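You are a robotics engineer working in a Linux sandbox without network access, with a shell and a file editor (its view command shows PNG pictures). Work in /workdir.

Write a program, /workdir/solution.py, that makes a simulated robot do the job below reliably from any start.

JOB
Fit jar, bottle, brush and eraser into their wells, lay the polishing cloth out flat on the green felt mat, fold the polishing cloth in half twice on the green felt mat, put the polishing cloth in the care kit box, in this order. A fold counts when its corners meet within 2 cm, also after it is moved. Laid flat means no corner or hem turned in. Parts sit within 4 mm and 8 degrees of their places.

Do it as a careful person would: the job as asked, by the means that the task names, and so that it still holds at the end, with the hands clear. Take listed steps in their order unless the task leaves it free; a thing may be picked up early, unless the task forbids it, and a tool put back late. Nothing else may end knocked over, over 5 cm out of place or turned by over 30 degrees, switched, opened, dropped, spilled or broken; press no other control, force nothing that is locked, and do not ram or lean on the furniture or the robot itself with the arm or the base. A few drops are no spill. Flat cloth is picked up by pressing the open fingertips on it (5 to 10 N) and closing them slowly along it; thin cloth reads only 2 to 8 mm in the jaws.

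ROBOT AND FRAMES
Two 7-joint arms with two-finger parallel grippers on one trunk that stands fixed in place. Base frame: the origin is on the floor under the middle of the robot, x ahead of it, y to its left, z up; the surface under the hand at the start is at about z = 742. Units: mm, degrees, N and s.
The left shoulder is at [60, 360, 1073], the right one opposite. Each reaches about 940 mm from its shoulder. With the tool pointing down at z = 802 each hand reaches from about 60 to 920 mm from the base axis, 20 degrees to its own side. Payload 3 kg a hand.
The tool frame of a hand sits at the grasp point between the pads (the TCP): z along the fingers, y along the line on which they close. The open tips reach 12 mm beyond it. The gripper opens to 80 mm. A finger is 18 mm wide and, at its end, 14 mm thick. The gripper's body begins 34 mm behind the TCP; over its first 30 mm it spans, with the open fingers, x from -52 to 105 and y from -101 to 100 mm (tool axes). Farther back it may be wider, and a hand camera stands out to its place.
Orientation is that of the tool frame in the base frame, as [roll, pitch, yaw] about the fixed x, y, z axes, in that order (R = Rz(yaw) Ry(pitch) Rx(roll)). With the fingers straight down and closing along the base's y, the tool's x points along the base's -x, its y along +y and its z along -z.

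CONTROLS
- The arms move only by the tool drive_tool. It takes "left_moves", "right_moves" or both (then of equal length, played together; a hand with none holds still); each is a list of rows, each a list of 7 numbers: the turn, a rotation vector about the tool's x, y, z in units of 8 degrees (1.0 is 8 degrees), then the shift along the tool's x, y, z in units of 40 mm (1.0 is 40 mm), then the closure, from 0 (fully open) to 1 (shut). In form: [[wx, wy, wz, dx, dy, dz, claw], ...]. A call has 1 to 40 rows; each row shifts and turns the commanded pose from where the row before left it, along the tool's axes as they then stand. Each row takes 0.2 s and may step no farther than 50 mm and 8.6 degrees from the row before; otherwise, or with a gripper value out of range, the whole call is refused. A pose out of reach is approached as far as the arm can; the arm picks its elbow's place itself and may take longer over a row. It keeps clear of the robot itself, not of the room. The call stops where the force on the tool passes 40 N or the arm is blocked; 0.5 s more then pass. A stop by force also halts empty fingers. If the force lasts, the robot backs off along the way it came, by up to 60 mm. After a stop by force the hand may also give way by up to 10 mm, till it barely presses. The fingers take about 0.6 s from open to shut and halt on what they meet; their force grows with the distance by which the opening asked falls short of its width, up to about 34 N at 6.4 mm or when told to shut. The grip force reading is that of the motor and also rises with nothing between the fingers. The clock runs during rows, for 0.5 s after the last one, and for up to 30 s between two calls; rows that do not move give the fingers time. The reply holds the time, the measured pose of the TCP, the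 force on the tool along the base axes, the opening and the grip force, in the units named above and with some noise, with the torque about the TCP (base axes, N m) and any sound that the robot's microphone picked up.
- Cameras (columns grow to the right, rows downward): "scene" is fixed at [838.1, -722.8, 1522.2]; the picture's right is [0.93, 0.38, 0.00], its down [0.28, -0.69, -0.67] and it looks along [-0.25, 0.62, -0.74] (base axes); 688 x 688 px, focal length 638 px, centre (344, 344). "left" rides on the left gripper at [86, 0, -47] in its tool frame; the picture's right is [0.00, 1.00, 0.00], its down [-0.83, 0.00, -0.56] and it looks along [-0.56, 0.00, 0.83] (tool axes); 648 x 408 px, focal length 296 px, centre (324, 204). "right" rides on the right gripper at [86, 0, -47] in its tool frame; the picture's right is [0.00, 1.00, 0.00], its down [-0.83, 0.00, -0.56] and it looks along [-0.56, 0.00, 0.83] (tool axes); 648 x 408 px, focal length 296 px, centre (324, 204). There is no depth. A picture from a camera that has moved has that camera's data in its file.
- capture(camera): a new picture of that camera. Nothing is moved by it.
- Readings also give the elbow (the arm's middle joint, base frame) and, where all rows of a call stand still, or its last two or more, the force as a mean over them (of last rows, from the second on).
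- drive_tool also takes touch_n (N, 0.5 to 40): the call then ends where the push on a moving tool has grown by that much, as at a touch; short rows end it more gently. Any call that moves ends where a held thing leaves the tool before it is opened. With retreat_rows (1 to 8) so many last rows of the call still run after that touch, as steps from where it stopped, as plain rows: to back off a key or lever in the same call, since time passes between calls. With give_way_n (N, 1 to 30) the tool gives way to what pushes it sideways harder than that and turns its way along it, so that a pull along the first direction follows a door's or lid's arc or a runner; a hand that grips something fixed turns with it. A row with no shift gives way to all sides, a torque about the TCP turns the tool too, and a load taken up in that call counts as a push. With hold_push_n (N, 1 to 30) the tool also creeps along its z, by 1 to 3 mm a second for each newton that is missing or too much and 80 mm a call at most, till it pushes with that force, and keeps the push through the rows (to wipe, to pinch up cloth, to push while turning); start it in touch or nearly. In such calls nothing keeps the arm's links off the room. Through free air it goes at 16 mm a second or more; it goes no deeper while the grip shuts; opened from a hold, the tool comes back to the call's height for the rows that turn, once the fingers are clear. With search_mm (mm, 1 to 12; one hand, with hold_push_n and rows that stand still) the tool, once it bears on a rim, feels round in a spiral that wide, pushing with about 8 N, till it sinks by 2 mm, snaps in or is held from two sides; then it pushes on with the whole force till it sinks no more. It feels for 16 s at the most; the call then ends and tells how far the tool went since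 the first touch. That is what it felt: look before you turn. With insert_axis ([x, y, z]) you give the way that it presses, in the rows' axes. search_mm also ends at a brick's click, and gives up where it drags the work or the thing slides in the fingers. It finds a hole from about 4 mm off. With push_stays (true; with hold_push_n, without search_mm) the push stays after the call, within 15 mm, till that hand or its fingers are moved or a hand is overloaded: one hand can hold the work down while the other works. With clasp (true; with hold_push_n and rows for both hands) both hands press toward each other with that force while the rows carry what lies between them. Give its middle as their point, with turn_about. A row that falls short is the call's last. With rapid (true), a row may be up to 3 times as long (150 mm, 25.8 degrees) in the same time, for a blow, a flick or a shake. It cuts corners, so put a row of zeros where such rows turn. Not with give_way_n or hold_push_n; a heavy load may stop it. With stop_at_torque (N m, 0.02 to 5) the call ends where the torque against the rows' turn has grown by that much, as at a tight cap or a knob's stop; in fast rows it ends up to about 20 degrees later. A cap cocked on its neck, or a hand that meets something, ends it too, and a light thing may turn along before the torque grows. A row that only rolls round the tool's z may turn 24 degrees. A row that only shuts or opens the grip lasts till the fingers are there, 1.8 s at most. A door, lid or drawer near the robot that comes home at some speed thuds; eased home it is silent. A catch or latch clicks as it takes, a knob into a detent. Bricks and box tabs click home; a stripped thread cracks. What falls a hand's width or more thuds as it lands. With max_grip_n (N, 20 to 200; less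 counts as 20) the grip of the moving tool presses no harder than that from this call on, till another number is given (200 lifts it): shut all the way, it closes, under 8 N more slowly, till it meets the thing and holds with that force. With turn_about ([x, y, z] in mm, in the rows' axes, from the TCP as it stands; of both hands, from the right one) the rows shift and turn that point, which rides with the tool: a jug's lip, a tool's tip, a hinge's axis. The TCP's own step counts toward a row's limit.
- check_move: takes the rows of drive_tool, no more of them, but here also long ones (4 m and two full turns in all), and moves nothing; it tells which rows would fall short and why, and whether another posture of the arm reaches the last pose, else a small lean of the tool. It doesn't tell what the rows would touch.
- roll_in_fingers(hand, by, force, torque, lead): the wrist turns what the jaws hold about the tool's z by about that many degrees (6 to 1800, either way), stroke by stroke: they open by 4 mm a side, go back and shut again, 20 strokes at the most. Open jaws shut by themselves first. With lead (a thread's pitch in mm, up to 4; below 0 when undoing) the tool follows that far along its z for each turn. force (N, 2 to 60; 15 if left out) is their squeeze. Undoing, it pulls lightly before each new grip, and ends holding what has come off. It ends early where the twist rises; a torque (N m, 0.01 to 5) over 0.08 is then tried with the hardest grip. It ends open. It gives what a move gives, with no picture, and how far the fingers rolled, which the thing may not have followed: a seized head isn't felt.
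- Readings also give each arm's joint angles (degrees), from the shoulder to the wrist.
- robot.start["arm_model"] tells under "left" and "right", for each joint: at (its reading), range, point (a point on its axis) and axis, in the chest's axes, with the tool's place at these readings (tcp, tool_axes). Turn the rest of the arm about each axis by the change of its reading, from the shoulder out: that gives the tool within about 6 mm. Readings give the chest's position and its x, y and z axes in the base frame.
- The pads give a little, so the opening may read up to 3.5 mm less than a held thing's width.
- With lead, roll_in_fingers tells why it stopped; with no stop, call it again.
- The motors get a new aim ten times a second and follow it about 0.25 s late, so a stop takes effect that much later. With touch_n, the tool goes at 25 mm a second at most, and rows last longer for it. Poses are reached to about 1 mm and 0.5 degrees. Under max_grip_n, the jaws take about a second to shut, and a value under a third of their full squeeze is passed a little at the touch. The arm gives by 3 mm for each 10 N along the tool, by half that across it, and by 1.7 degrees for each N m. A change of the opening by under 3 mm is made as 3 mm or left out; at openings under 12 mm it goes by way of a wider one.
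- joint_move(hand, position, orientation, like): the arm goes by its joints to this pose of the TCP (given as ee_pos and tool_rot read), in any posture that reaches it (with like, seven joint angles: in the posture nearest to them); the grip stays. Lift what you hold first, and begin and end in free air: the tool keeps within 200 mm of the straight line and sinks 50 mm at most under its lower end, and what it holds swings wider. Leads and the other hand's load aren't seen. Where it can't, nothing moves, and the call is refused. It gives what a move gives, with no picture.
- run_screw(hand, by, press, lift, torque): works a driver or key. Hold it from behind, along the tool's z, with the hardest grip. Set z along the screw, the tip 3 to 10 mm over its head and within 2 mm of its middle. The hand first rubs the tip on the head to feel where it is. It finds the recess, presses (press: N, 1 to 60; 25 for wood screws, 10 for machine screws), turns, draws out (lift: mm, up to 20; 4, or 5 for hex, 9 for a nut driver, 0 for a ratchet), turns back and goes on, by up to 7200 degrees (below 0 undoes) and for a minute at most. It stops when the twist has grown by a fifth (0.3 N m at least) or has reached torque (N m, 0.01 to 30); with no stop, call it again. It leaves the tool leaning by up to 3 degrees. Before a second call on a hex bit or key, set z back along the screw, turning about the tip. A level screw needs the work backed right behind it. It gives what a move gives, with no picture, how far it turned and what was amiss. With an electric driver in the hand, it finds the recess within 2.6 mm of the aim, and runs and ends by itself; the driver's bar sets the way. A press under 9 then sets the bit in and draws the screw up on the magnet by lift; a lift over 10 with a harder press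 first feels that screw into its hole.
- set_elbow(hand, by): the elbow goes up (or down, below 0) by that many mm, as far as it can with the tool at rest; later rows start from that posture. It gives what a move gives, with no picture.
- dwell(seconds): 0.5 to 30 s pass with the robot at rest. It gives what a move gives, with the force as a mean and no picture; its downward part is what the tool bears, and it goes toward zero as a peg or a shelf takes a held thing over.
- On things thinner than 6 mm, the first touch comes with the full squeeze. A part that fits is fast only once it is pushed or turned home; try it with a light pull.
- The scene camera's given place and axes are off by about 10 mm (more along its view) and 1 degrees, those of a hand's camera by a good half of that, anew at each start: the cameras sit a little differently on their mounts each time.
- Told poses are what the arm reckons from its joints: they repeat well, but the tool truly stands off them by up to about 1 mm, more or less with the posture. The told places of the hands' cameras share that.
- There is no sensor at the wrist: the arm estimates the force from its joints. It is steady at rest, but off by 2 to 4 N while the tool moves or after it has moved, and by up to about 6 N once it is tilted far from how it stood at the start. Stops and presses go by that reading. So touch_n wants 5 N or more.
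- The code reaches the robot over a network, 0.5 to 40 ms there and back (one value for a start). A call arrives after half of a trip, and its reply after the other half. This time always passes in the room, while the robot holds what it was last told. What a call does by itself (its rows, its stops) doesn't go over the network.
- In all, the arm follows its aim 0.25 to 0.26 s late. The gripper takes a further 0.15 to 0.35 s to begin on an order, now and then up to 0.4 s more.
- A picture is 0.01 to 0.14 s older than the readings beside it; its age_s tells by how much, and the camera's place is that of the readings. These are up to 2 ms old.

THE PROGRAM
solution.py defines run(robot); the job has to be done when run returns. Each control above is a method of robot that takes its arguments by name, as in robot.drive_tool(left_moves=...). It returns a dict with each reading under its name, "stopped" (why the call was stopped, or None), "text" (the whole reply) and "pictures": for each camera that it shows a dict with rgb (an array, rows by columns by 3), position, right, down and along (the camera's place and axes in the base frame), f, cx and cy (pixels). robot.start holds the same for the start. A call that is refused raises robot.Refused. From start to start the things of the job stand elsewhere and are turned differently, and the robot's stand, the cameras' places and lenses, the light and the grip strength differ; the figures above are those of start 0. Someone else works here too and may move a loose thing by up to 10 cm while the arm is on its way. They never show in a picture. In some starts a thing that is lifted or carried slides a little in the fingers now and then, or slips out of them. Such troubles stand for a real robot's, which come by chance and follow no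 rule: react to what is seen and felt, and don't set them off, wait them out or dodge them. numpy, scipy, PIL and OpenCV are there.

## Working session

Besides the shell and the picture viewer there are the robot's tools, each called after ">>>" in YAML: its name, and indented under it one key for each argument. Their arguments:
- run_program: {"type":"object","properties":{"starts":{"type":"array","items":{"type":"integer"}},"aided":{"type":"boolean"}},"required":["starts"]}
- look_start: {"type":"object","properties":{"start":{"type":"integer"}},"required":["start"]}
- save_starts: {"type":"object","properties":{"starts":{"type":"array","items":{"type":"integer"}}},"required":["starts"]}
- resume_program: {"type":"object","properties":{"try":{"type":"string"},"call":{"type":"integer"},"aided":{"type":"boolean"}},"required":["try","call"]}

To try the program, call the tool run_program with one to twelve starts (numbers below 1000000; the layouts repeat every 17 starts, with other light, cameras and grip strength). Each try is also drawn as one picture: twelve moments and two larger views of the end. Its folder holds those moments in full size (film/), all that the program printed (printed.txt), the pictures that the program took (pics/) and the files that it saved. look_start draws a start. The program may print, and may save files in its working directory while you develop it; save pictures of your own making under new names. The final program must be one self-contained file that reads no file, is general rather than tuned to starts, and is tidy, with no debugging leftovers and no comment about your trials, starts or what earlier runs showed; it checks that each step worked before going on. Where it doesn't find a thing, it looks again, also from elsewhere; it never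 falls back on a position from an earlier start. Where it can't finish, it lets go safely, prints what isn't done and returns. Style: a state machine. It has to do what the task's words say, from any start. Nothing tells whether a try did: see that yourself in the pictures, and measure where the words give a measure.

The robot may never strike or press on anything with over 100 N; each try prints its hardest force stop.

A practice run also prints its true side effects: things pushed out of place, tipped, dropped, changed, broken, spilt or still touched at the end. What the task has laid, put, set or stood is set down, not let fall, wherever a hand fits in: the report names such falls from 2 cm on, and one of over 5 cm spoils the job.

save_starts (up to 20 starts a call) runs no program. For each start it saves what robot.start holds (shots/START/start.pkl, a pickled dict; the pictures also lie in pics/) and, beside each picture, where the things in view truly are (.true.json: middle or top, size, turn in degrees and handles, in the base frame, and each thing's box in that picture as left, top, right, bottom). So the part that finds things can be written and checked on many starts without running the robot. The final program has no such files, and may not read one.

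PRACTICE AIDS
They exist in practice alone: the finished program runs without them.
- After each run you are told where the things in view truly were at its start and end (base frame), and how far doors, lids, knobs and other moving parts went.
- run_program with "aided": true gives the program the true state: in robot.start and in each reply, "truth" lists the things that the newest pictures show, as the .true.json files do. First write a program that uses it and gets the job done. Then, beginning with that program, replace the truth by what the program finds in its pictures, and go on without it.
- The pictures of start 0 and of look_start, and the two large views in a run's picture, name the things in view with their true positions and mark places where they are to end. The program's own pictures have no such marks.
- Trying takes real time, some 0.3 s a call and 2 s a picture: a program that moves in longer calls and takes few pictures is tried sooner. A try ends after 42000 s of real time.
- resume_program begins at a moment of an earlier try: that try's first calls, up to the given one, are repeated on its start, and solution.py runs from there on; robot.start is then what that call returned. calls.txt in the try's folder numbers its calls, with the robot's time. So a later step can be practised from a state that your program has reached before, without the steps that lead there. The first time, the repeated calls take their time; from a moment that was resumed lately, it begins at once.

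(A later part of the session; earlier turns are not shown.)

```bash
cd /workdir && cat m_cloth.py
```

```text
# ---------------------------------------------------------------------------
# The cloth
# ---------------------------------------------------------------------------

HALF = CLOTH_SIDE / 2
SLIDE_N = 6
PINCH_N = 8
CLOTH_GRIP_N = 20
PINCH_GAP = 57
SCOOP_GAP = 45
SCOOP_DEPTH = 36
GATHERED_GAP = 22
MM_PER_N = 0.55
AHEAD, LEFT, BACK, RIGHT = 0.0, 90.0, 180.0, -90.0
SIDE = {"left": 1, "right": -1}
PRESSING_HAND = np.vstack([HAND_BODY, finger_points(FULL_OPENING)])
CLOTH_STEPS = ("lay the cloth flat", "fold it once", "fold it a second time", "put it in the box")
DRAW_Z = 808.0
DRAW_PATH = ((-115, 180), (-110, 103), (-70, 31), (-10, -17), (55, -47))
TRAIL = 115.0

# The ways of both hands through a fold: how far toward the robot, how high, and how far the fingers lean back.
LIFTING = ((0, 800, 0), (0, 830, 0), (-50, 900, 0))
LAYING = ((-20, 880, 0), (40, 830, 0), (100, 785, 0), (130, 763, 0))
TURNING_OVER = ((15, 795, 0), (60, 830, 12), (115, 845, 28), (170, 835, 42), (205, 820, 50), (228, 811, 50))


def touching(pose):
    """The pose at the height where the fingertips just meet flat cloth."""
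    return at_height(pose, MAT_Z + TIP_LENGTH + 2.5 + pose[4] / 10)


def facing_hands(points, yaw, pitch=0.0, lean=0.0):
    """Poses of both hands over a left and a right point, with the fingers closing along yaw."""
    return {hand: vec(*point, MAT_Z + 45, yaw - 90 * SIDE[hand], pitch, SIDE[hand] * lean) for hand, point in zip(HANDS, points)}


def drawn_apart(poses):
    return {hand: at_height(pose, TRAVEL_Z) - vec(*50 * heading(pose[3]), 0, 0, 0, 0) for hand, pose in poses.items()}


class ClothWork(PartStates):
    """Looking at the cloth, sliding it and pinching it."""

    cloth = None

    @property
    def home(self):
        """Where the cloth's middle should be for folding."""
        return vec(self.mat.origin[0] - MAT_SIZE[0] / 2 + HALF + 17, max(0.0, self.box_side + 195))

    @property
    def strip_home(self):
        """Where the once folded cloth's middle should be, with its far end within reach of both hands."""
        x, y = self.home
        while reach_margin("right", vec(x + HALF - 12, y - 50, MAT_Z + 16, 90, 20, 3)) < -2:
            x -= 2
        return vec(x, y)

    @property
    def tray(self):
        return self.box @ Frame.upright(*TRAY_CENTRE, 0, 0)

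    @property
    def box_side(self):
        return self.box.origin[1] + BOX_SIZE[1] / 2

    def see_cloth(self, level=MAT_Z + 2):
        """Looks from above, from one place after another, till the cloth's whole rim has been seen."""
        target = self.cloth.centre if self.cloth else self.mat((0, 270, 0))[:2]
        views = []
        for turn, elsewhere in ((0, (0, 0)), (40, (0, 300)), (-40, (-60, -300)), (0, (-250, 0)), (70, (0, 0))):
            views.append(self.unscreened(self.look_at(target - (40, 0), 1030, turn)))
            cloth = Silhouette(views, self.mat.origin, level)
            if cloth.whole:
                self.cloth = cloth
                return cloth
            target = (cloth.centre + cloth.cut.mean(axis=0)) / 2 if cloth.found else self.mat((*elsewhere, 0))[:2]
        raise GiveUp("the cloth was not found")

    def cloth_stayed(self, hand, slack):
        return self.cloth.stayed(self.unscreened(self.look(hand)), slack)

    def bear_down(self, poses, force):
        """Presses open fingertips on the cloth, by as much as the arms give under that force. Returns the aims."""
        self.arms.move({hand: [raised(touching(pose), 3)] for hand, pose in poses.items()}, step=15, rest=0)
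        pressed = {hand: raised(touching(pose), -MM_PER_N * force) for hand, pose in poses.items()}
        self.arms.move({hand: [pose] for hand, pose in pressed.items()}, step=3)
        return pressed

    def plan_slide(self, start, end):
        """The hand and poses that get farthest along a slide; start and end are x, y and the hand's yaw."""
        fence = Obstacle(self.mat @ Frame.upright(0, MAT_SIZE[1] / 2 + 115, 0, 0), (500, 100), 0, TRAVEL_Z)
        obstacles, choices = self.obstacles() + [fence], []
        for hand, flip, pitch in product(HANDS, (-180, 0, 180), (0, 10, 18)):
            poses = [touching(vec(x, y, 0, yaw + flip, pitch, 0)) for x, y, yaw in np.linspace(start, end, 21)]
            margins = [min(reach_margin(hand, pose), 3 * clearance(Frame.of_tool(pose)(PRESSING_HAND), obstacles) - 15)
                       for pose in poses]
            count = next((k for k, margin in enumerate(margins) if margin < 0), len(poses))
            if count > 1:
                twist = abs(poses[count // 2][3] - bearing(poses[count // 2][:2] - SHOULDERS[hand][:2]))
                merit = count - pitch / 20 + min(40, *margins[:count]) / 40 - twist / 400
                choices.append((merit, hand, poses[0], poses[count - 1]))
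        return max(choices, key=lambda choice: choice[0])[1:] if choices else None

    def slide_cloth(self, start, end):
        """Slides the cloth under the open fingertips, if it still lies where it did. Returns how far that turned it."""
        plan, arms = self.plan_slide(start, end), self.arms
        if plan is None:
            return 0.0
        hand, first, last = plan
        self.bring(hand, at_height(first, TRAVEL_Z))
        if not self.cloth_stayed(hand, 20):
            return 0.0
        arms.go(hand, raised(first, 45), rest=0)
        height = self.bear_down({hand: first}, SLIDE_N)[hand][2]
        arms.go(hand, at_height(last, height), step=25, turn=5, rest=0)
        arms.go(hand, raised(arms.aim[hand], 50), step=30, rest=0)
        self.cloth.centre = self.cloth.centre + (last - first)[:2] * 0.8
        return last[3] - first[3]

    def work_fingers(self, poses, goal, drift=(0, 0)):
        """Takes the fingers of pressed hands slowly to an opening; the hands drift by so much for each mm of it."""
        arms, first = self.arms, max(map(self.arms.opening, poses))

        def paths(gaps):
            return {hand: [pose + (first - gap) * vec(*drift, 0, 0, 0, 0) for gap in gaps] for hand, pose in poses.items()}

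        for _ in range(8):
            now = max(map(arms.opening, poses), key=lambda opening: abs(opening - goal))
            if abs(now - goal) < 3:
                break
            gaps = np.linspace(now, goal, 1 + round(abs(now - goal) / 5))[1:]
            if arms.play(paths(gaps), dict.fromkeys(poses, gaps), max_grip_n=200):
                arms.move(paths([max(map(arms.opening, poses))]), gaps={hand: arms.opening(hand) for hand in poses})

    def pinch(self, poses):
        """Gathers a ridge under the pressed fingertips, then takes the pressure off and shuts them on it."""
        self.work_fingers(self.bear_down(poses, PINCH_N), GATHERED_GAP)
        for _ in range(3):
            if not self.arms.move({hand: [raised(touching(pose), 2)] for hand, pose in poses.items()}, step=4):
                break
        self.shut_on_cloth(poses)

    def unpinch(self, poses):
        """Lets a pinched ridge go and spreads it flat again."""
        self.arms.set_gap(dict.fromkeys(poses, GATHERED_GAP))
        self.work_fingers(self.bear_down(poses, PINCH_N), PINCH_GAP)

    def scoop(self, poses, inward):
        """One finger of each hand holds the cloth down while the other sweeps its hem up. Returns the poses then."""
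        self.work_fingers(self.bear_down(poses, PINCH_N), 16, inward / 2)
        shut = {hand: touching(pose) + vec(*inward * (SCOOP_GAP - 12) / 2, 0, 0, 0, 0) for hand, pose in poses.items()}
        self.arms.move({hand: [pose] for hand, pose in shut.items()}, step=4)
        self.shut_on_cloth(poses)
        return shut

    def shut_on_cloth(self, hands, force=CLOTH_GRIP_N):
        for _ in range(4):
            stopped = self.arms.set_gap(dict.fromkeys(hands, 0), max_grip_n=force)
            if not stopped and all(self.arms.opening(hand) < 10 for hand in hands):
                break

    def holding_cloth(self, hands):
        """Whether each of the hands has two layers or more between its fingers."""
        return all(1.6 < self.arms.opening(hand) < 10 for hand in hands)

    def bring_both(self, poses, gap):
        """Brings both hands to their poses over the cloth, if it still lies where it did. Returns whether it does."""
        self.arms.travel(drawn_apart(poses), dict.fromkeys(HANDS, gap))
        stayed = all(self.cloth_stayed(hand, 13) for hand in HANDS)
        if stayed:
            self.arms.move({hand: [pose] for hand, pose in poses.items()}, step=30)
        return stayed

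    def carry_cloth(self, poses, inward, rows, **options):
        self.arms.move({hand: [vec(*pose[:2] + inward * way, z, *pose[3:5], SIDE[hand] * lean) for way, z, lean in rows]
                        for hand, pose in poses.items()}, **options)

    def release_cloth(self, poses, away):
        """Opens both hands a little, draws them off the cloth and takes them back over poses."""
        self.arms.set_gap(dict.fromkeys(HANDS, 24))
        self.arms.move({hand: [self.arms.aim[hand] + vec(*away, 35, 0, 0, 0)] for hand in HANDS}, step=15, rest=0)
        self.arms.move({hand: [pose] for hand, pose in drawn_apart(poses).items()}, rest=0)


class ClothStates(ClothWork):
    """The states that smooth the cloth, fold it and put it away. Each returns the next state."""

    strokes = 0
    steps_done = 0
    packet_turn = 0.0

    def study_cloth(self):
        cloth = self.see_cloth()
        self.steps_done = int(cloth.flat)
        if not cloth.spread:
            return self.smooth_cloth
        if not cloth.flat:
            return self.free_corner
        if np.all(np.abs(cloth.centre - self.home) < (15, 30)) and abs(cloth.yaw) < 8:
            return self.fold_once
        return self.centre_cloth

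    def smooth_cloth(self):
        """Draws the cloth along the mat by its leading edge; what trails behind unrolls on the felt."""
        cloth = self.cloth
        ends = {RIGHT: self.box_side + 75, LEFT: self.mat.origin[1] + 365}
        way = RIGHT if cloth.centre[1] > sum(ends.values()) / 2 else LEFT
        bunched = cloth.share < 0.5
        aside = -40 if bunched and way == RIGHT else (0, 0, 70, 70, -70, -70)[self.strokes % 6]
        point, facing = cloth.edge(way + cloth.yaw, aside)
        point = point - heading(facing) * 18
        self.slide_cloth(vec(*point, facing), vec(point[0] + self.home[0] - cloth.centre[0], ends[way], way))
        self.strokes += 1
        return self.study_cloth

    def free_corner(self):
        """Lifts the cloth beside a corner that is turned in, so that it falls free, and lays it down trailing."""
        _, corner, outward = self.cloth.worst_corner()
        spot = corner - 43 * heading(outward - 45) - 35 * heading(outward + 45)
        plan = self.plan_slide(vec(*spot, outward + 45), vec(*spot + 30 * heading(outward), outward + 45))
        if plan is None:
            return self.smooth_cloth
        hand, first, last = plan
        self.bring(hand, at_height(first, TRAVEL_Z), PINCH_GAP)
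        if self.cloth_stayed(hand, 8):
            self.arms.go(hand, raised(first, 45), rest=0)
            self.pinch({hand: first})
            self.arms.go(hand, raised(first, 30), raised(last, 75), step=15, rest=2)
            self.look(hand)
            self.arms.go(hand, raised(last, 50), raised(first, 15), raised(first, 2), step=10, rest=0)
            self.unpinch({hand: first})
            self.arms.go(hand, raised(first, 50), step=30, rest=0)
        return self.study_cloth

    def centre_cloth(self):
        """Draws the flat cloth to where it is folded, by the edge that leads on the way there."""
        cloth = self.cloth
        way = 90 * round(bearing(self.home - cloth.centre) / 90)
        reach = 70 if way == AHEAD else HALF - 25
        self.slide_cloth(vec(*cloth.centre + heading(way + cloth.yaw) * reach, way + cloth.yaw),
                         vec(*self.home + heading(way) * reach, way))
        return self.study_cloth

    def fold_once(self):
        """Pinches the middle line, lifts it till the halves hang together, and lays them down toward the robot."""
        near_left, near_right, far_right, far_left = self.cloth.corners(self.cloth.yaw)
        left, right = (near_left + far_left) / 2, (near_right + far_right) / 2
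        across = unit(right - left)
        poses, inward = facing_hands((left + 35 * across, right - 35 * across), bearing(across) + 90), heading(bearing(across) - 90)
        if not self.bring_both(poses, PINCH_GAP):
            return self.study_cloth
        self.pinch(poses)
        if not self.holding_cloth(HANDS):
            self.unpinch(poses)
            return self.study_cloth
        self.carry_cloth(poses, inward, LIFTING, step=22, rest=2)
        self.carry_cloth(poses, inward, LAYING, step=15, rest=0)
        self.release_cloth(poses, 0 * inward)
        self.cloth.centre = self.cloth.centre + 70 * inward
        return self.place_strip

    def place_strip(self):
        """Turns the once folded cloth a quarter, so that its open side faces left."""
        cloth = self.see_cloth()
        if not cloth.folded(1):
            return self.study_cloth
        self.steps_done = 2
        yaw = cloth.yaw + 90 * (cloth.extent(AHEAD) > cloth.extent(LEFT))
        ahead, aside = cloth.centre - self.strip_home
        if -20 < ahead < 6 and abs(aside) < 10 and abs(yaw - 90) < 5:
            return self.fold_twice
        self.slide_cloth(vec(*cloth.centre, yaw), vec(*self.strip_home, 90))
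        return self.place_strip

    def fold_twice(self):
        """Takes up both layers of the far end, turns it over and lets it sink onto the near end."""
        cloth = self.cloth
        near_left, _, _, far_left = cloth.corners(cloth.yaw)
        inward, far, near = unit(near_left - far_left), cloth.edge(cloth.yaw)[0], cloth.edge(cloth.yaw + BACK)[0]
        start = far_left + inward * ((far - far_left) @ inward + SCOOP_DEPTH - SCOOP_GAP / 2)
        yaw = bearing(-inward)
        poses = facing_hands([start + inset * heading(yaw + RIGHT) for inset in (20, 124)], yaw, 20, -3)
        if not self.bring_both(poses, SCOOP_GAP):
            return self.place_strip
        shut = self.scoop(poses, inward)
        rows = np.array(TURNING_OVER) * (((near - far) @ inward - 72) / TURNING_OVER[-1][0], 1, 1)
        self.carry_cloth(shut, inward, rows[:1], step=18)
        if not self.holding_cloth(HANDS):
            self.carry_cloth(shut, inward, [(-15, 775, 0)], step=15)
            self.release_cloth(poses, -20 * inward)
            return self.place_strip
        self.carry_cloth(shut, inward, rows[1:], step=18)
        self.release_cloth(poses, 40 * inward)
        self.cloth.centre, self.packet_turn = cloth.centre + 70 * inward, 90.0
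        return self.place_packet

    def place_packet(self):
        """Slides the twice folded cloth to where the way into the box begins, with its closed corner near right."""
        cloth, start = self.see_cloth(MAT_Z + 6), self.tray((-5, 320, 0))[:2]
        if cloth.folded(1):
            return self.place_strip
        if not cloth.folded(2):
            raise GiveUp("the second fold is not neat")
        self.steps_done = 3
        self.packet_turn += wrap(cloth.yaw - self.packet_turn, 90)
        if np.all(np.abs(cloth.centre - start) < (12, 30)) and abs(self.packet_turn) < 10:
            return self.take_packet
        self.packet_turn += self.slide_cloth(vec(*cloth.centre, self.packet_turn), vec(*start, 0))
        return self.place_packet

    def take_packet(self):
        """Shuts the fingers across the corner where the two creases meet."""
        arms = self.arms
        _, tip, _, far = self.cloth.corners(self.cloth.yaw)
        pose = touching(vec(*tip + 18 * unit(far - tip), 0, bearing(far - tip), 0, 0))
        self.bring("right", at_height(pose, TRAVEL_Z))
        if not self.cloth_stayed("right", 10):
            return self.place_packet
        arms.go("right", raised(pose, 35), rest=0)
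        self.work_fingers(self.bear_down({"right": pose}, 7), GATHERED_GAP)
        arms.go("right", raised(pose, -0.5), step=4)
        self.shut_on_cloth(["right"], 200)
        if self.holding_cloth(["right"]):
            return self.stow_packet
        arms.go("right", raised(pose, 50), gap=FULL_OPENING)
        return self.place_packet

    def stow_packet(self):
        """Draws the folded cloth over the box's wall. Its layers stay in line as long as it trails and never hangs."""
        arms = self.arms
        start = arms.aim["right"]
        tail, poses = start[:2] + TRAIL * heading(start[3]), [at_height(start, 785)]
        stops = [start[:2], *self.tray(np.insert(DRAW_PATH, 2, 0, axis=1))[:, :2]]
        for point in np.vstack([np.linspace(first, last, 2 + int(np.linalg.norm(last - first) / 14))[1:] for first, last in zip(stops, stops[1:])]):
            tail = point + TRAIL * unit(tail - point)
            pose = vec(*point, DRAW_Z, bearing(tail - point), -15, 0)
            poses.append(raised(pose, max(0.0, 10 - hand_clearance(pose, 0, self.obstacles()))))
        arms.go("right", *poses, step=16, rest=2)
        arms.set_gap({"right": 24})
        clear = arms.aim["right"] + vec(*-25 * heading(poses[-1][3]), 35, 0, 0, 0)
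        arms.go("right", clear, raised(clear, 40), step=15)
        return self.check_packet

    def check_packet(self):
        view = self.look_at(self.tray((-20, 0, 0)), 1000)
        self.check_box(view)
        cloth = Silhouette([self.unscreened(view)], self.mat.origin, TRAY_FLOOR + 6)
        inside = np.abs(self.tray.inverse()(np.insert(cloth.rim, 2, 0, axis=1))[:, :2]) < np.array(TRAY_SIZE) / 2 + 15
        if not (cloth.folded(2) and inside.all()):
            raise GiveUp("the cloth does not lie neatly in the box")
        self.steps_done = 4
        return self.check_parts

    def check_parts(self):
        """Sees, from as many sides as it takes, that every part still sits in its well."""
        doubtful = PARTS
        for turn in (0, 70, 140, -60):
            view = self.look_at(self.box((100, 0, 0)), 905, turn)
            self.check_box(view)
            doubtful = [part for part in doubtful if not self.sits_in_well(part, [view])]
            if not doubtful:
                break
        self.seated = [part for part in PARTS if part not in doubtful]
        return None
```

```bash
cd /workdir && cat m_fabric.py m_main.py m_things.py && cat build.py devjob.py x4.py
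```

```text
# ---------------------------------------------------------------------------
# The looks of the cloth
# ---------------------------------------------------------------------------

CLOTH_SIDE = 302.0


def redness(view):
    red, green, blue = cv2.split(view.colours)
    return np.minimum(red - green, 3 * (green - blue)) / (red + green + 0.05)


class Silhouette:
    """The cloth from above: the largest patch of ground that is orange in every view that shows it."""

    def __init__(self, views, centre, level=MAT_Z + 2):
        origin = np.round(centre[:2]) - (400, 560)
        ground = lattice(origin[0] + np.arange(800), origin[1] + np.arange(1120), (level,)).reshape(1120, 800, 3)
        seen, bare = np.zeros((2, *ground.shape[:2]), bool)
        for view in views:
            pixels = view.project(ground).astype(np.float32)
            shown = view.lookup(view.clear, pixels)
            seen |= shown
            bare |= shown & (cv2.remap(redness(view), pixels, None, cv2.INTER_LINEAR) < 0.07)
        mask = cv2.morphologyEx((seen & ~bare).astype(np.uint8), cv2.MORPH_OPEN, np.ones((3, 3)))
        contours = cv2.findContours(mask, cv2.RETR_EXTERNAL, cv2.CHAIN_APPROX_NONE)[0]
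        contour = max(contours, key=cv2.contourArea, default=np.zeros((1, 1, 2), np.int32))
        inside = cv2.fillPoly(np.zeros_like(mask), [contour], 1)
        self.rim = contour[:, 0] + origin
        self.points = ground[inside > 0][:, :2]
        self.centre = self.points.mean(axis=0)
        self.share = len(self.points) / CLOTH_SIDE ** 2
        hidden = ndimage.binary_dilation(~seen, iterations=3)[contour[:, 0, 1], contour[:, 0, 0]]
        self.cut = self.rim[hidden]

    @property
    def found(self):
        return self.share > 0.08

    @property
    def whole(self):
        return self.found and len(self.cut) < 15

    @property
    def yaw(self):
        """The turn of the smallest rectangle round it, between -45 and 45 degrees."""
        return wrap(cv2.minAreaRect(self.rim.astype(np.float32))[2], 90)

    def extent(self, direction):
        return np.ptp(self.rim @ heading(direction))

    def edge(self, direction, aside=0.0, length=110.0):
        """The middle and the outward bearing of a stretch of the rim that faces in direction."""
        out, left = heading(direction), heading(direction + 90)
        local = (self.rim - self.centre) @ np.c_[left, out] - (aside, 0)
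        stations = np.arange(-length / 2, length / 2 + 1, 5)
        depths = [local[np.abs(local[:, 0] - station) < 2, 1].max(initial=-np.inf) for station in stations]
        met = np.isfinite(depths)
        slope, depth = np.polyfit(stations[met], np.array(depths)[met], 1)
        return self.centre + left * aside + out * depth, direction - math.degrees(math.atan(slope))

    def corners(self, yaw):
        """Its outermost points: near left, near right, far right and far left."""
        return np.array([self.rim[np.argmax(self.rim @ heading(yaw + turn))] for turn in (135, 225, 315, 45)])

    def worst_corner(self):
        """Of the points where its edges would meet, the one farthest off the rim: how far, the point, its bearing."""
        found = []
        for direction in self.yaw + np.arange(0, 360, 90):
            (first, facing), (second, turned_facing) = self.edge(direction, 80, 60), self.edge(direction + 90, -80, 60)
            normals = np.array([heading(facing), heading(turned_facing)])
            point = np.linalg.lstsq(normals, np.sum(normals * (first, second), axis=1), rcond=None)[0]
            found.append((np.linalg.norm(self.rim - point, axis=1).min(), point, direction + 45))
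        return max(found, key=lambda corner: corner[0])

    @property
    def spread(self):
        return self.share > 0.985

    @property
    def flat(self):
        return self.spread and self.worst_corner()[0] < 7

    def folded(self, times):
        """Whether it has the outline of a cloth folded in half so many times."""
        short, long = sorted(self.extent(self.yaw + turn) for turn in (0, 90))
        if times == 1:
            return 0.47 < self.share < 0.59 and short < 172 and 285 < long < 328
        return 0.22 < self.share < 0.34 and long < 190

    def stayed(self, view, slack):
        """Whether a later picture still shows cloth all over it, but for slack along the rim."""
        points = self.points[::23]
        points = points[[cv2.pointPolygonTest(self.rim.astype(np.float32), point.tolist(), True) > slack for point in points]]
        pixels = view.project(np.insert(points, 2, MAT_Z + 2, axis=1))
        shown = view.lookup(view.clear, pixels)
        return np.sum(view.lookup(redness(view), pixels)[shown] < 0.07) < 8 + 0.01 * shown.sum()
class Job(ClothStates):
    """Runs the states one after another, each a limited number of times."""

    VISITS = 14

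    def run(self, state):
        visits = Counter()
        try:
            while state:
                visits[state.__name__, self.part] += 1
                if visits[state.__name__, self.part] > self.VISITS and state != self.choose_part:
                    raise GiveUp(f"{state.__name__} does not succeed")
                state = state()
        except Exception as reason:
            print(f"Stopped: {reason}.")
        undone = [f"fit the {part.name}" for part in PARTS if part not in self.seated] + [*CLOTH_STEPS[self.steps_done:]]
        print("Not done: " + ", ".join(undone) + "." if undone else "Done.")
        with suppress(self.robot.Refused):
            self.withdraw()

    def withdraw(self):
        """Sets down whatever a hand still holds, and takes both hands clear."""
        arms = self.arms
        for hand in HANDS:
            if arms.gap[hand] == 0 and arms.opening(hand) > 1:
                arms.go(hand, at_height(arms.aim[hand], MAT_Z + 20), step=5, touch_n=6)
                arms.set_gap({hand: min(FULL_OPENING, arms.opening(hand) + 20)})
        arms.travel(PARK, dict.fromkeys(HANDS, FULL_OPENING))


def run(robot):
    job = Job(robot)
    job.run(job.survey)
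# ---------------------------------------------------------------------------
# The things of the job
# ---------------------------------------------------------------------------

MAT_Z = 742.0
MAT_SIZE = (420.0, 900.0)
BOX_SIZE = (286.0, 206.0)
BOX_INSIDE = (282.0, 200.4)
BOX_TOP = 768.0
INSERT_TOP = 764.0
WELL_FLOOR = 750.0
TRAY_FLOOR = 746.0
TRAY_CENTRE = (-39.0, 0.0)
TRAY_SIZE = (200.0, 198.0)
WELL_PLAY = 1.2
UPRIGHT = 5.0


class Frame:
    """Place and orientation of a rigid thing."""

    def __init__(self, origin, axes):
        self.origin, self.axes = np.array(origin, float), axes

    @staticmethod
    def upright(x, y, z, yaw):
        return Frame((x, y, z), turned(yaw))

    @staticmethod
    def of_tool(pose):
        return Frame(pose[:3], tool_axes(pose))

    def __call__(self, points):
        return np.asarray(points, float) @ self.axes.T + self.origin

    def __matmul__(self, other):
        return Frame(self(other.origin), self.axes @ other.axes)

    def inverse(self):
        return Frame(-self.origin @ self.axes, self.axes.T)

    def nudged(self, change):
        """Shifted along (mm) and turned about (degrees) its own axes."""
        return self @ Frame(change[:3], Rotation.from_rotvec(change[3:6], degrees=True).as_matrix())

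    def as_pose(self, near_yaw):
        return pose_from(self.origin, self.axes, near_yaw)

    @property
    def yaw(self):
        return bearing(self.axes[:, 0])

    @property
    def tilt(self):
        return math.degrees(math.acos(np.clip(self.axes[2, 2], -1, 1)))


@dataclass(frozen=True)
class Part:
    """A part's own frame has its origin in the middle of its foot, x along its length."""
    name: str
    size: tuple
    round: bool
    well: tuple
    grip_height: float
    grip_turn: float
    grip_shifts: tuple
    pitches: tuple

    @property
    def middle(self):
        return vec(0, 0, self.size[2] / 2)

    def span(self, grip):
        """The part's width between the fingers; grip is the tool's frame in the part's."""
        return np.abs(grip.axes[:, 1]) @ self.size

    def seat(self, box):
        return box @ Frame.upright(*self.well, WELL_FLOOR - MAT_Z, 90)


JAR = Part("jar", (50, 50, 43), True, (102, 66), 35, 0, (0,), (0, 10, 20))
BOTTLE = Part("bottle", (34, 34, 92), True, (102, 8), 62, 0, (0,), (0, 10, 20))
BRUSH = Part("brush", (72, 28, 36), False, (118, -58), 33, 0, (-12, -18), (0, 10, 20))
ERASER = Part("eraser", (50, 18, 32), False, (80, -58), 35, 90, (0,), (28, -30))
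PARTS = (JAR, BOTTLE, BRUSH, ERASER)
"""python3 build.py [dev [resume_run_dir [state]]]"""
import sys,os
names=[n for n in('head','motion','things','plan','vision','fabric','job','cloth','main') if os.path.exists(f'/workdir/m_{n}.py')]
parts=[open(f'/workdir/m_{n}.py').read().strip('\n') for n in names]
src='\n\n\n'.join(parts)+'\n'
if len(sys.argv)>1:
    src+='\n\nRESUME=%r\nSTOP=%r\n'%(sys.argv[2:],os.environ.get('STOP',''))+open('/workdir/devjob.py').read()+''.join(open(f).read() for f in os.environ.get('EXTRA','').split())
open('/workdir/solution.py','w').write(src)
compile(src,'solution.py','exec'); print(len(src.split('\n')),'lines')
import pickle,time,glob,os,traceback,io
np.set_printoptions(precision=1,suppress=True,linewidth=200)
class Spy:
    def __init__(s,robot):
        s.r=robot; s.start=robot.start; s.Refused=robot.Refused; s.log=[]; s.n=0; s.truth=robot.start.get('truth'); s.last=robot.start; s.tag=''
        s.f=open('trace.txt','w'); s.pic=open('log.pks','wb'); s.k=0; s.known={}
    def say(s,*a): print(*a,file=s.f,flush=True)
    def __getattr__(s,name):
        def f(**k):
            t=time.time(); r=getattr(s.r,name)(**k); s.n+=1
            if 'clock' in r:
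                s.last=r
                hs=[h for h in HANDS if h+'_moves' in k or k.get('hand')==h]
                line='#%d t=%.1f real %.0f n=%d %s %s'%(s.n,r['clock'],time.time()-t,len(k.get('left_moves') or k.get('right_moves') or []),{a:b for a,b in k.items() if 'moves' not in a} or '',r['stopped'] or '')
                for h in hs: line+=' | %s %s %s F%s o%.1f g%.0f'%(h[0],r[h+'_ee_pos'],r[h+'_tool_rot'],r[h+'_force'],r[h+'_opening'],r[h+'_grip_force'])
                extra=[l for l in r['text'].split('\n') if not l.startswith(('left','right','clock','chest','stopped')) or ' hand' in l[:12]]
                s.say(line,*extra)
            if name=='capture':
                d={**s.last,**r}; c=k['camera']; p=dict(d['pictures'][c]); p['rgb']=cv2.imencode('.png',p['rgb'],[cv2.IMWRITE_PNG_COMPRESSION,1])[1]; d['pictures']={c:p}
                pickle.dump((s.tag,c,d),s.pic); s.pic.flush(); s.say('#%d pic %d %s %s'%(s.n,s.k,c,s.tag)); s.k+=1
                for t in r.get('truth',[]):
                    n=t['name']; v=np.array(t.get('own_corners') or t.get('centre') or t.get('top')).round().astype(int).tolist()
                    v=(v,t.get('turn'),t.get('lies_open'),t.get('top_z'))
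                    if s.known.get(n)!=v:
                        s.known[n]=v; s.say('     truth',n,*[x for x in v if x is not None])
            return r
        return f
class Pick(pickle.Pickler):
    def persistent_id(s,o):
        if isinstance(o,Spy): return 'spy'
        if isinstance(o,Part): return 'part:'+o.name
        if isinstance(o,type) and o.__name__ in globals() and globals()[o.__name__] is o: return 'class:'+o.__name__
def unpick(f,spy):
    u=pickle.Unpickler(f)
    u.persistent_load=lambda i: spy if i=='spy' else next(p for p in PARTS if p.name==i[5:]) if i[:5]=='part:' else globals()[i[6:]]
    return u.load()
QUIET=('choose_part','let_go','carry_part','study_cloth','take_part','survey','insert_part','place_strip','place_packet')
def note(*a): SPY.say('   >',*a)
def spread(C): return [round(float(np.linalg.norm(np.subtract(C[i],C[j])))) for i,j in((0,1),(1,2),(2,3),(3,0),(0,2),(1,3))]
_see=ClothStates.see_cloth
def see_noted(self,*a,**k):
    c=_see(self,*a,**k); K=c.corners(c.yaw); t=SPY.known.get('polishing cloth')
    note('cloth share %.3f yaw %.1f'%(c.share,c.yaw),c.centre.round(),K.astype(int).tolist(),spread(K),'TRUE',t and (spread(t[0]),t[2:]))
    return c
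ClothStates.see_cloth=see_noted
def run(robot):
    global SPY
    SPY=spy=Spy(robot); job=Job(spy); name='survey'
    if RESUME:
        best=None
        for f in glob.glob('/workdir/runs/%s*/snap_*.pkl'%RESUME[0]):
            if abs(float(f.split('snap_')[1].split('_')[0])-robot.start['clock'])<0.6 and (best is None or f>best): 
                d=unpick(open(f,'rb'),spy)
                if np.allclose(d[1]['arms'].reading['right_ee_pos']+d[1]['arms'].reading['left_ee_pos'],robot.start['right_ee_pos']+robot.start['left_ee_pos'],atol=1): best=f; name,state=d
        job.__dict__.update(state); name=RESUME[1] if len(RESUME)>1 else name
    k=[0]
    def wrapped(n,fn):
        def w():
            spy.tag=n; k[0]+=1
            with open('snap_%.1f_%03d_%s.pkl'%(job.arms.reading['clock'],k[0],n),'wb') as f: Pick(f).dump((n,{a:b for a,b in job.__dict__.items() if type(b).__name__!="function"}))
            spy.say('== %s %s (after call %d)'%(n,job.part.name if job.part else '',spy.n)); n in QUIET or print(n,end=' ')
            if n in STOP.split(','): return None
            t=time.process_time(); nxt=fn(); spy.say('   cpu %.1f'%(time.process_time()-t)); return nxt
        w.__name__=n; return w
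    import inspect,re
    src=open('/workdir/solution.py').read()
    for n in set(re.findall(r'self\.(\w+)(?= if | else |$|,|\))',src,re.M))|{name}:
        fn=getattr(type(job),n,None)
        if inspect.isfunction(fn) and len(inspect.signature(fn).parameters)==1 and 'def %s(self)'%n in src: setattr(job,n,wrapped(n,getattr(job,n)))
    job.survey_=getattr(job,name)
    try: job.run(job.survey_)
    except Exception: traceback.print_exc(); spy.say(traceback.format_exc())

def show(self,tag,*hands):
    old=SPY.tag; SPY.tag=tag; SPY.known.pop('polishing cloth',None)
    for h in hands: self.look(h) if h in HANDS else self.robot.capture(camera=h)
    t=SPY.known.get('polishing cloth'); SPY.tag=old; hs=[h for h in hands if h in HANDS] or ['right']
    SPY.say('   @',tag,t and t[0],t and t[-1],'o',[self.arms.opening(h) for h in hs],self.arms.pose(hs[0])[:3].round().astype(int).tolist())
Job.show=show
```

```bash
cd /workdir && cat m_job.py
```

```text
# ---------------------------------------------------------------------------
# The job
# ---------------------------------------------------------------------------

OTHER = {"left": "right", "right": "left"}
SURE = 0.55
PART_GRIP_N = 30


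class GiveUp(Exception):
    """The job can't go on."""


@dataclass
class Hold:
    """A part in a hand: grip is the tool's frame in the part's, goal is where the part is going."""
    hand: str
    part: Part
    grip: Frame
    goal: Frame
    into_well: bool
    may_lean: bool = False
    release: np.ndarray = None
    first_look: Frame = None
    misses: int = 0


class Workplace:
    """The robot with what it knows about the table."""

    def __init__(self, robot):
        self.robot = robot
        self.arms = Arms(robot)
        self.cameras = {hand: Camera() for hand in HANDS}
        self.mat = self.box = None
        self.places = {}
        self.hints = {}
        self.seated = []

    def view(self, hand, picture):
        return View(self.cameras[hand], picture, Frame.of_tool(self.arms.pose(hand)), self.arms.opening(hand))

    def look(self, hand):
        return self.view(hand, self.robot.capture(camera=hand)["pictures"][hand])

    def bring(self, hand, pose, gap=FULL_OPENING, height=TRAVEL_Z):
        """Moves one empty hand to pose, with the other one out of its way."""
        other = OTHER[hand]
        if np.linalg.norm(self.arms.aim[other][:3] - PARK[other][:3]) > 10:
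            self.arms.travel({other: PARK[other]}, {other: FULL_OPENING})
        self.arms.travel({hand: pose}, {hand: gap}, height)

    def look_at(self, target, height=1000, turn=0, pitches=STEEP):
        """A picture of target by the hand nearer to it, turned so far from pointing straight at it."""
        hand = "right" if target[1] < 40 else "left"
        yaw = bearing(target[:2] - SHOULDERS[hand][:2]) / 2 + (turn if hand == "right" else -turn)
        self.bring(hand, look_pose(hand, target[:2], height, yaw, pitches))
        return self.look(hand)

    def obstacles(self, but=None):
        return box_obstacles(self.box) + [Obstacle.of_part(part, place) for part, place in self.places.items()
                                          if part != but]

    def floor(self, points):
        """The points moved down or up onto whatever level lies under them."""
        local = self.box.inverse()(points)
        inside = np.all(np.abs(local[:, :2]) < np.array(BOX_SIZE) / 2, axis=1)
        level = np.where(local[:, 0] > TRAY_CENTRE[0] + TRAY_SIZE[0] / 2, INSERT_TOP, TRAY_FLOOR)
        return np.c_[points[:, :2], np.where(inside, level, MAT_Z)]

    def spots(self, part, points):
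        """Those of the points, brought onto the floor, where no other part stands."""
        spots = self.floor(points)
        for other, place in self.places.items():
            if other != part:
                spots = spots[Obstacle.of_part(other, place).beside(spots) > 4]
        return spots

    def spot_part(self, part, views, points):
        """Looks for a part standing over one of the points and notes its place. Returns whether it was found."""
        score, place = find_part(part, views, self.spots(part, points))
        if score < 0.35:
            return False
        model = fit_part(part, views, place, (5, 5, 0), 8 * UP)
        if score > SURE or model.support > 0.7:
            self.places[part] = model.place
        return part in self.places

    def doubt(self, part):
        """Forgets a part's place, but for where to look first."""
        self.hints[part] = self.places.pop(part)(part.middle)

    def unscreened(self, view):
        return view.behind(*[place(corners(part)) for part, place in self.places.items()])

    def check_box(self, view):
        """Fits the box anew, after a search if it is not where it was."""
        view = self.unscreened(view)
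        for start in (lambda: self.box, lambda: find_box([view], self.mat)[1]):
            model = Model(start() or self.box, box_outline(self.seated), (5, 5, 0, 0, 0, 1), darker_inside=True)
            fit([model], [view], (5, 2, 1))
            if model.support > 0.8:
                self.box = model.place
                self.places.update({part: part.seat(self.box) for part in self.seated})
                return

    def sits_in_well(self, part, views):
        seat = part.seat(self.box)
        model = Model(seat, part_outline(part, INSERT_TOP - WELL_FLOOR), (1, 1, 6, 0, 0, 0))
        views = [view.behind(*[place(corners(other)) for other, place in self.places.items() if other != part])
                 for view in views]
        fit([model], views, (5, 2, 1))
        coloured = part_probes(part).agreement(views, seat.origin[None], seat.axes)[0] > 0.1
        return coloured and model.support > 0.65 and np.abs(model.place.origin - seat.origin).max() < 3

    def check_seat(self, part, views):
        """Notes the part as seated if the pictures show it down in its well. Returns whether they do."""
        if self.sits_in_well(part, views):
            self.hints.pop(part, None)
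            self.places[part] = part.seat(self.box)
            self.seated.append(part)
        return part in self.seated


class PartStates(Workplace):
    """The states that bring the parts into their wells. Each returns the next state."""

    hold = None

    @property
    def part(self):
        return next((part for part in PARTS if part not in self.seated), None)

    def survey(self):
        """Finds mat, box and parts, and learns from them how the hand cameras sit."""
        views = {hand: [] for hand in HANDS}

        def look_from(**targets):
            self.arms.travel({hand: look_pose(hand, *target) for hand, target in targets.items()},
                             dict.fromkeys(HANDS, FULL_OPENING))
            for hand in HANDS:
                views[hand].append(self.look(hand))

        look_from(left=((590, 200), 1030, 0), right=((590, -220), 1030, 0))
        look_from(left=((760, 200), 1030, 0), right=((760, -220), 1030, 0))
        for hand in HANDS:
            self.cameras[hand].balance(views[hand])
        score, self.mat = find_mat(views["left"] + views["right"])
        if score < SURE:
            return self.survey
        mat = Model(self.mat, mat_outline, (60, 60, 0, 0, 0, 5), darker_inside=True)
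        fit([mat], views["left"] + views["right"], (30, 15, 8))
        score, self.box = find_box(views["right"], mat.place)
        if score < SURE:
            return self.survey
        wells, far_end = self.box((90, 0, 0))[:2], mat.place((-40, 290, 0))[:2]
        look_from(left=(far_end, 960, -90), right=(wells, 900, 0))
        look_from(left=(far_end, 930, -20), right=(wells, 890, 80))
        look_from(left=(far_end, 960, 50), right=(wells, 900, 155))
        everything = views["left"] + views["right"]
        fit([mat], everything, (30, 20, 12, 6), self.cameras.values())
        box = Model(find_box(views["right"], mat.place)[1], box_outline(()), (15, 15, 0, 0, 0, 5), darker_inside=True)
        fit([mat, box], everything, (6, 4, 2, 1, 1), self.cameras.values())
        if min(mat.support, box.support) < 0.75:
            return self.survey
        self.mat, self.box = mat.place, box.place
        for part in PARTS:
            self.spot_part(part, views["left"][:3] + views["right"][:2], self.mat(part_area()))
        return self.choose_part

    def choose_part(self):
        if self.part is None:
            return self.study_cloth
        if self.hints:
            return self.inspect_part
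        return self.take_part if len(self.places) == len(PARTS) else self.search_part

    def search_part(self):
        """Looks from one place after another for a part whose place is not known."""
        part = next(part for part in PARTS if part not in self.places)
        area, best = self.mat(part_area()), (0.4, None)
        for offset, turn in (((-60, -80), 0), ((-60, 160), 0), ((-40, -300), 0), ((80, -80), 70), ((80, 160), 70),
                             ((-200, 0), 0), ((40, -300), 90), ((-60, 330), 0)):
            view = self.look_at(self.mat((*offset, 0)), 1020, turn)
            if self.spot_part(part, [view], area):
                return self.choose_part
            best = max(best, find_any_way(part, [view], self.spots(part, area[::3])), key=lambda found: found[0])
            if best[0] > 0.8:
                break
        if best[1] is None:
            raise GiveUp(f"the {part.name} was not found")
        self.hints[part] = best[1](part.middle)
        return self.inspect_part

    def inspect_part(self):
        """Looks from three sides at the place where a part should be, and finds how it stands or lies."""
        part, hint = self.hints.popitem()
        views = [self.look_at(hint, 910, turn, SLANTING) for turn in (-50, 20, 100)]
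        if np.linalg.norm(hint - self.box.origin) < 220:
            self.check_box(views[1].behind(hint + lattice(*[(-30, 30)] * 3)))
        if part is not self.part or not self.check_seat(part, views):
            merit, place = find_any_way(part, [self.unscreened(view) for view in views], self.spots(part, around(hint, 130, 6)))
            if merit > SURE:
                self.places[part] = place
        return self.choose_part

    def free_places(self, part, near):
        """Places on the mat or in the tray where a part can be stood, the roomiest and nearest first."""
        spots = self.mat(lattice(np.arange(-130, 0, 25), np.arange(-130, 150, 25), (0,)))
        spots = spots[spots[:, 1] < 40]
        room = np.min([obstacle.beside(spots) for obstacle in self.obstacles(but=part)], axis=0)
        spots = np.vstack([spots, self.box((*TRAY_CENTRE, TRAY_FLOOR - MAT_Z))])
        order = np.argsort(-np.minimum([*room, 95], 110) + np.linalg.norm(spots - near, axis=1) / 20)
        return [Frame.upright(*spots[k], self.mat.yaw + yaw) for k in order[:3] for yaw in (90 * (part is ERASER), 45, 135)]

    def plan_transfer(self, part):
        """The hand, grasp and goal for a part: its well, else a free place to stand it on, else one to lay it on."""
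        place, obstacles, seat = self.places[part], self.obstacles(but=part), part.seat(self.box)
        fallen, free = place.tilt > UPRIGHT, self.free_places(part, place.origin)
        options = [("right", seat)] * (not fallen) + list(product(HANDS[::-1], free))
        if fallen:
            as_it_lies = [Frame(spot.origin - place.axes @ part.middle * (1, 1, 0), place.axes) for spot in free[::3]]
            options += product(HANDS[::-1], [laid_down(part, spot) for spot in free] + as_it_lies)
        for hand, goal in options:
            transfer = best_transfer(hand, part, place, goal, obstacles)
            if transfer:
                grasp, side, grip = transfer
                return Hold(hand, part, grip, goal, goal is seat, fallen), grasp, side
        raise GiveUp(f"no hand can take the {part.name}")

    def take_part(self):
        part, arms = self.part, self.arms
        hold, grasp, side = self.plan_transfer(part)
        hand = hold.hand
        self.bring(hand, at_height(grasp, TRAVEL_Z), open_gap(part, hold.grip))
        views = [self.look(hand)]
        if not self.still_there(part, views[0]):
            return self.choose_part
        arms.go(hand, at_height(grasp, max(grasp[2] + 35, Obstacle.of_part(part, side).top + 20)), step=30)
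        views.append(self.look(hand))
        model = fit_part(part, views, side, *((vec(2, 2, 2), 1) if hold.may_lean else ((5, 5, 0), 5 * UP)))
        self.doubt(part)
        if model.support < 0.55:
            return self.choose_part
        grasp = (model.place @ hold.grip).as_pose(grasp[3])
        arms.go(hand, raised(grasp, 25), step=25, rest=0)
        if arms.go(hand, grasp, step=5, touch_n=10):
            return self.choose_part
        arms.home_in(hand, grasp, tolerance=0.8, tries=3)
        arms.set_gap({hand: 0}, max_grip_n=PART_GRIP_N)
        miss = model.place.inverse()(arms.pose(hand)[:3]) - hold.grip.origin
        closing = hold.grip.axes[:, 1]
        hold.grip = Frame(hold.grip.origin + miss - closing * (miss @ closing), hold.grip.axes)
        self.hold = hold
        if not self.holding():
            return self.let_go
        if part.round:
            hold.first_look = self.in_hand(self.look(hand), hold.grip.inverse(), [(0, 0)], 2)
        return self.carry_part

    def still_there(self, part, view):
        """Checks the loose parts in a close picture; False if the part to take or a neighbour has been moved."""
        for other, place in list(self.places.items()):
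            if other in self.seated or (other != part and not view.lookup(view.clear, view.project(place(corners(other)))).all()):
                continue
            model = Model(place, part_outline(other), (3, 3, 0, 0, 0, 0))
            fit([model], [view], (4, 2))
            if model.support < 0.6 and part_probes(other).agreement([view], place.origin[None], place.axes)[0] < 0.3:
                self.doubt(other)
        return not self.hints

    def holding(self):
        return -6 < self.arms.opening(self.hold.hand) - self.hold.part.span(self.hold.grip) < 4

    def in_hand(self, view, start, slides, slack):
        """The held part's frame in the tool's: the best fit from start on, with each of some slides (ahead, up)."""
        closing = self.hold.grip.axes[:, 1]
        freedom = (*(0.4 + slack * (1 - np.abs(closing))), *(slack * np.abs(closing)))
        models = [Model(view.tool @ start.nudged(vec(*(ahead * np.cross(closing, UP) + up * UP), 0, 0, 0)),
                        part_outline(self.hold.part), freedom) for ahead, up in slides]
        for model in models:
            fit([model], [view], (4, 2, 1))
        best = max(enumerate(models), key=lambda pair: pair[1].support - 0.01 * pair[0])[1]
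        return view.tool.inverse() @ best.place

    def slid_grip(self, view):
        """The grip as it is now, judged by how the part has shifted in the picture since it was taken."""
        hold = self.hold
        now = self.in_hand(view, hold.first_look, [(0, 0), (0, -6), (7, -4), (-7, -4), (0, -12)], 5)
        return hold.grip @ hold.first_look @ now.inverse()

    def carry_part(self):
        hold, arms = self.hold, self.arms
        start, obstacles = arms.aim[hold.hand], self.obstacles()
        _, hold.release = best_release(hold.hand, hold.part, hold.grip, hold.goal, obstacles, start[3], hold.may_lean)
        hover = raised(hold.release, 15 + (INSERT_TOP - WELL_FLOOR) * hold.into_well)
        cargo = hold.grip.inverse()(np.vstack([band.vertices[::5] for band in LOOKS[hold.part]]))
        arms.go(hold.hand, *low_route(hold.hand, start, hover, cargo, obstacles), hover, step=35)
        if not self.holding():
            return self.let_go
        return self.insert_part if hold.into_well else self.stand_part

    def insert_part(self):
        """Lowers the part into its well; where it meets the rim, it comes again a little to one side."""
        hold, arms = self.hold, self.arms
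        hand, view = hold.hand, self.look(hold.hand)
        self.check_box(view.behind((view.tool @ hold.grip.inverse())(corners(hold.part))))
        seat = hold.part.seat(self.box)
        if np.linalg.norm(seat.origin - hold.goal.origin) > 5:
            hold.goal = seat
            return self.carry_part
        seat = seat @ hold.goal.inverse() @ Frame.of_tool(hold.release) @ hold.grip.inverse()
        grip = self.slid_grip(view) if hold.part.round else hold.grip
        slide = (hold.grip @ grip.inverse())(hold.part.middle) - hold.part.middle
        sunk_grip = Frame(hold.grip.origin - slide[2] * UP, hold.grip.axes)
        if hold.misses >= 6 or np.linalg.norm(slide) > 11:
            hold.grip, hold.goal, hold.into_well = sunk_grip, self.free_places(hold.part, seat.origin)[0], False
            return self.carry_part
        if (np.linalg.norm(slide[:2]) < 2) != (hold.misses == 1):
            grip = sunk_grip
        offset = heading(135 * hold.misses) * min(0.4 * hold.misses + 0.5, 2.2) * (hold.misses > hold.part.round)
        release = (seat @ grip).as_pose(hold.release[3]) + vec(*offset, 0, 0, 0, 0)
        depth = INSERT_TOP - WELL_FLOOR
        arms.go(hand, raised(release, depth + 5), step=8)
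        arms.home_in(hand, raised(release, depth + 5), grip.inverse().origin)
        entry = arms.aim[hand]
        if not arms.go(hand, raised(entry, -10), step=2.5, rest=0, touch_n=6):
            arms.go(hand, raised(entry, -depth - 9), step=3, rest=0, touch_n=7)
        if not self.holding() or arms.pose(hand)[2] < release[2] + depth / 2:
            return self.let_go
        hold.misses += 1
        arms.go(hand, raised(release, depth + 8), step=8)
        return self.insert_part if self.holding() else self.let_go

    def stand_part(self):
        hold = self.hold
        self.arms.go(hold.hand, raised(hold.release, -6), step=3, rest=0, touch_n=6)
        return self.let_go

    def let_go(self):
        """Opens the fingers, lifts them clear, and sees whether the part sits in its well."""
        hold, arms, self.hold = self.hold, self.arms, None
        hand, part = hold.hand, hold.part
        pose = arms.aim[hand]
        self.hints[part] = (Frame.of_tool(pose) @ hold.grip.inverse())(part.middle)
        if arms.opening(hand) > 15:
            arms.set_gap({hand: min(FULL_OPENING, arms.opening(hand) + (8 if hold.into_well else 20))})
        arms.go(hand, at_height(pose, max(pose[2], TRAVEL_Z)), step=25)
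        if hold.into_well:
            view = self.look(hand)
            self.check_box(view.behind(part.seat(self.box)(corners(part))))
            self.check_seat(part, [view])
        return self.choose_part


def part_area():
    return lattice(np.arange(-300, 240, 5), np.arange(-450, 450, 5), (0,))
```

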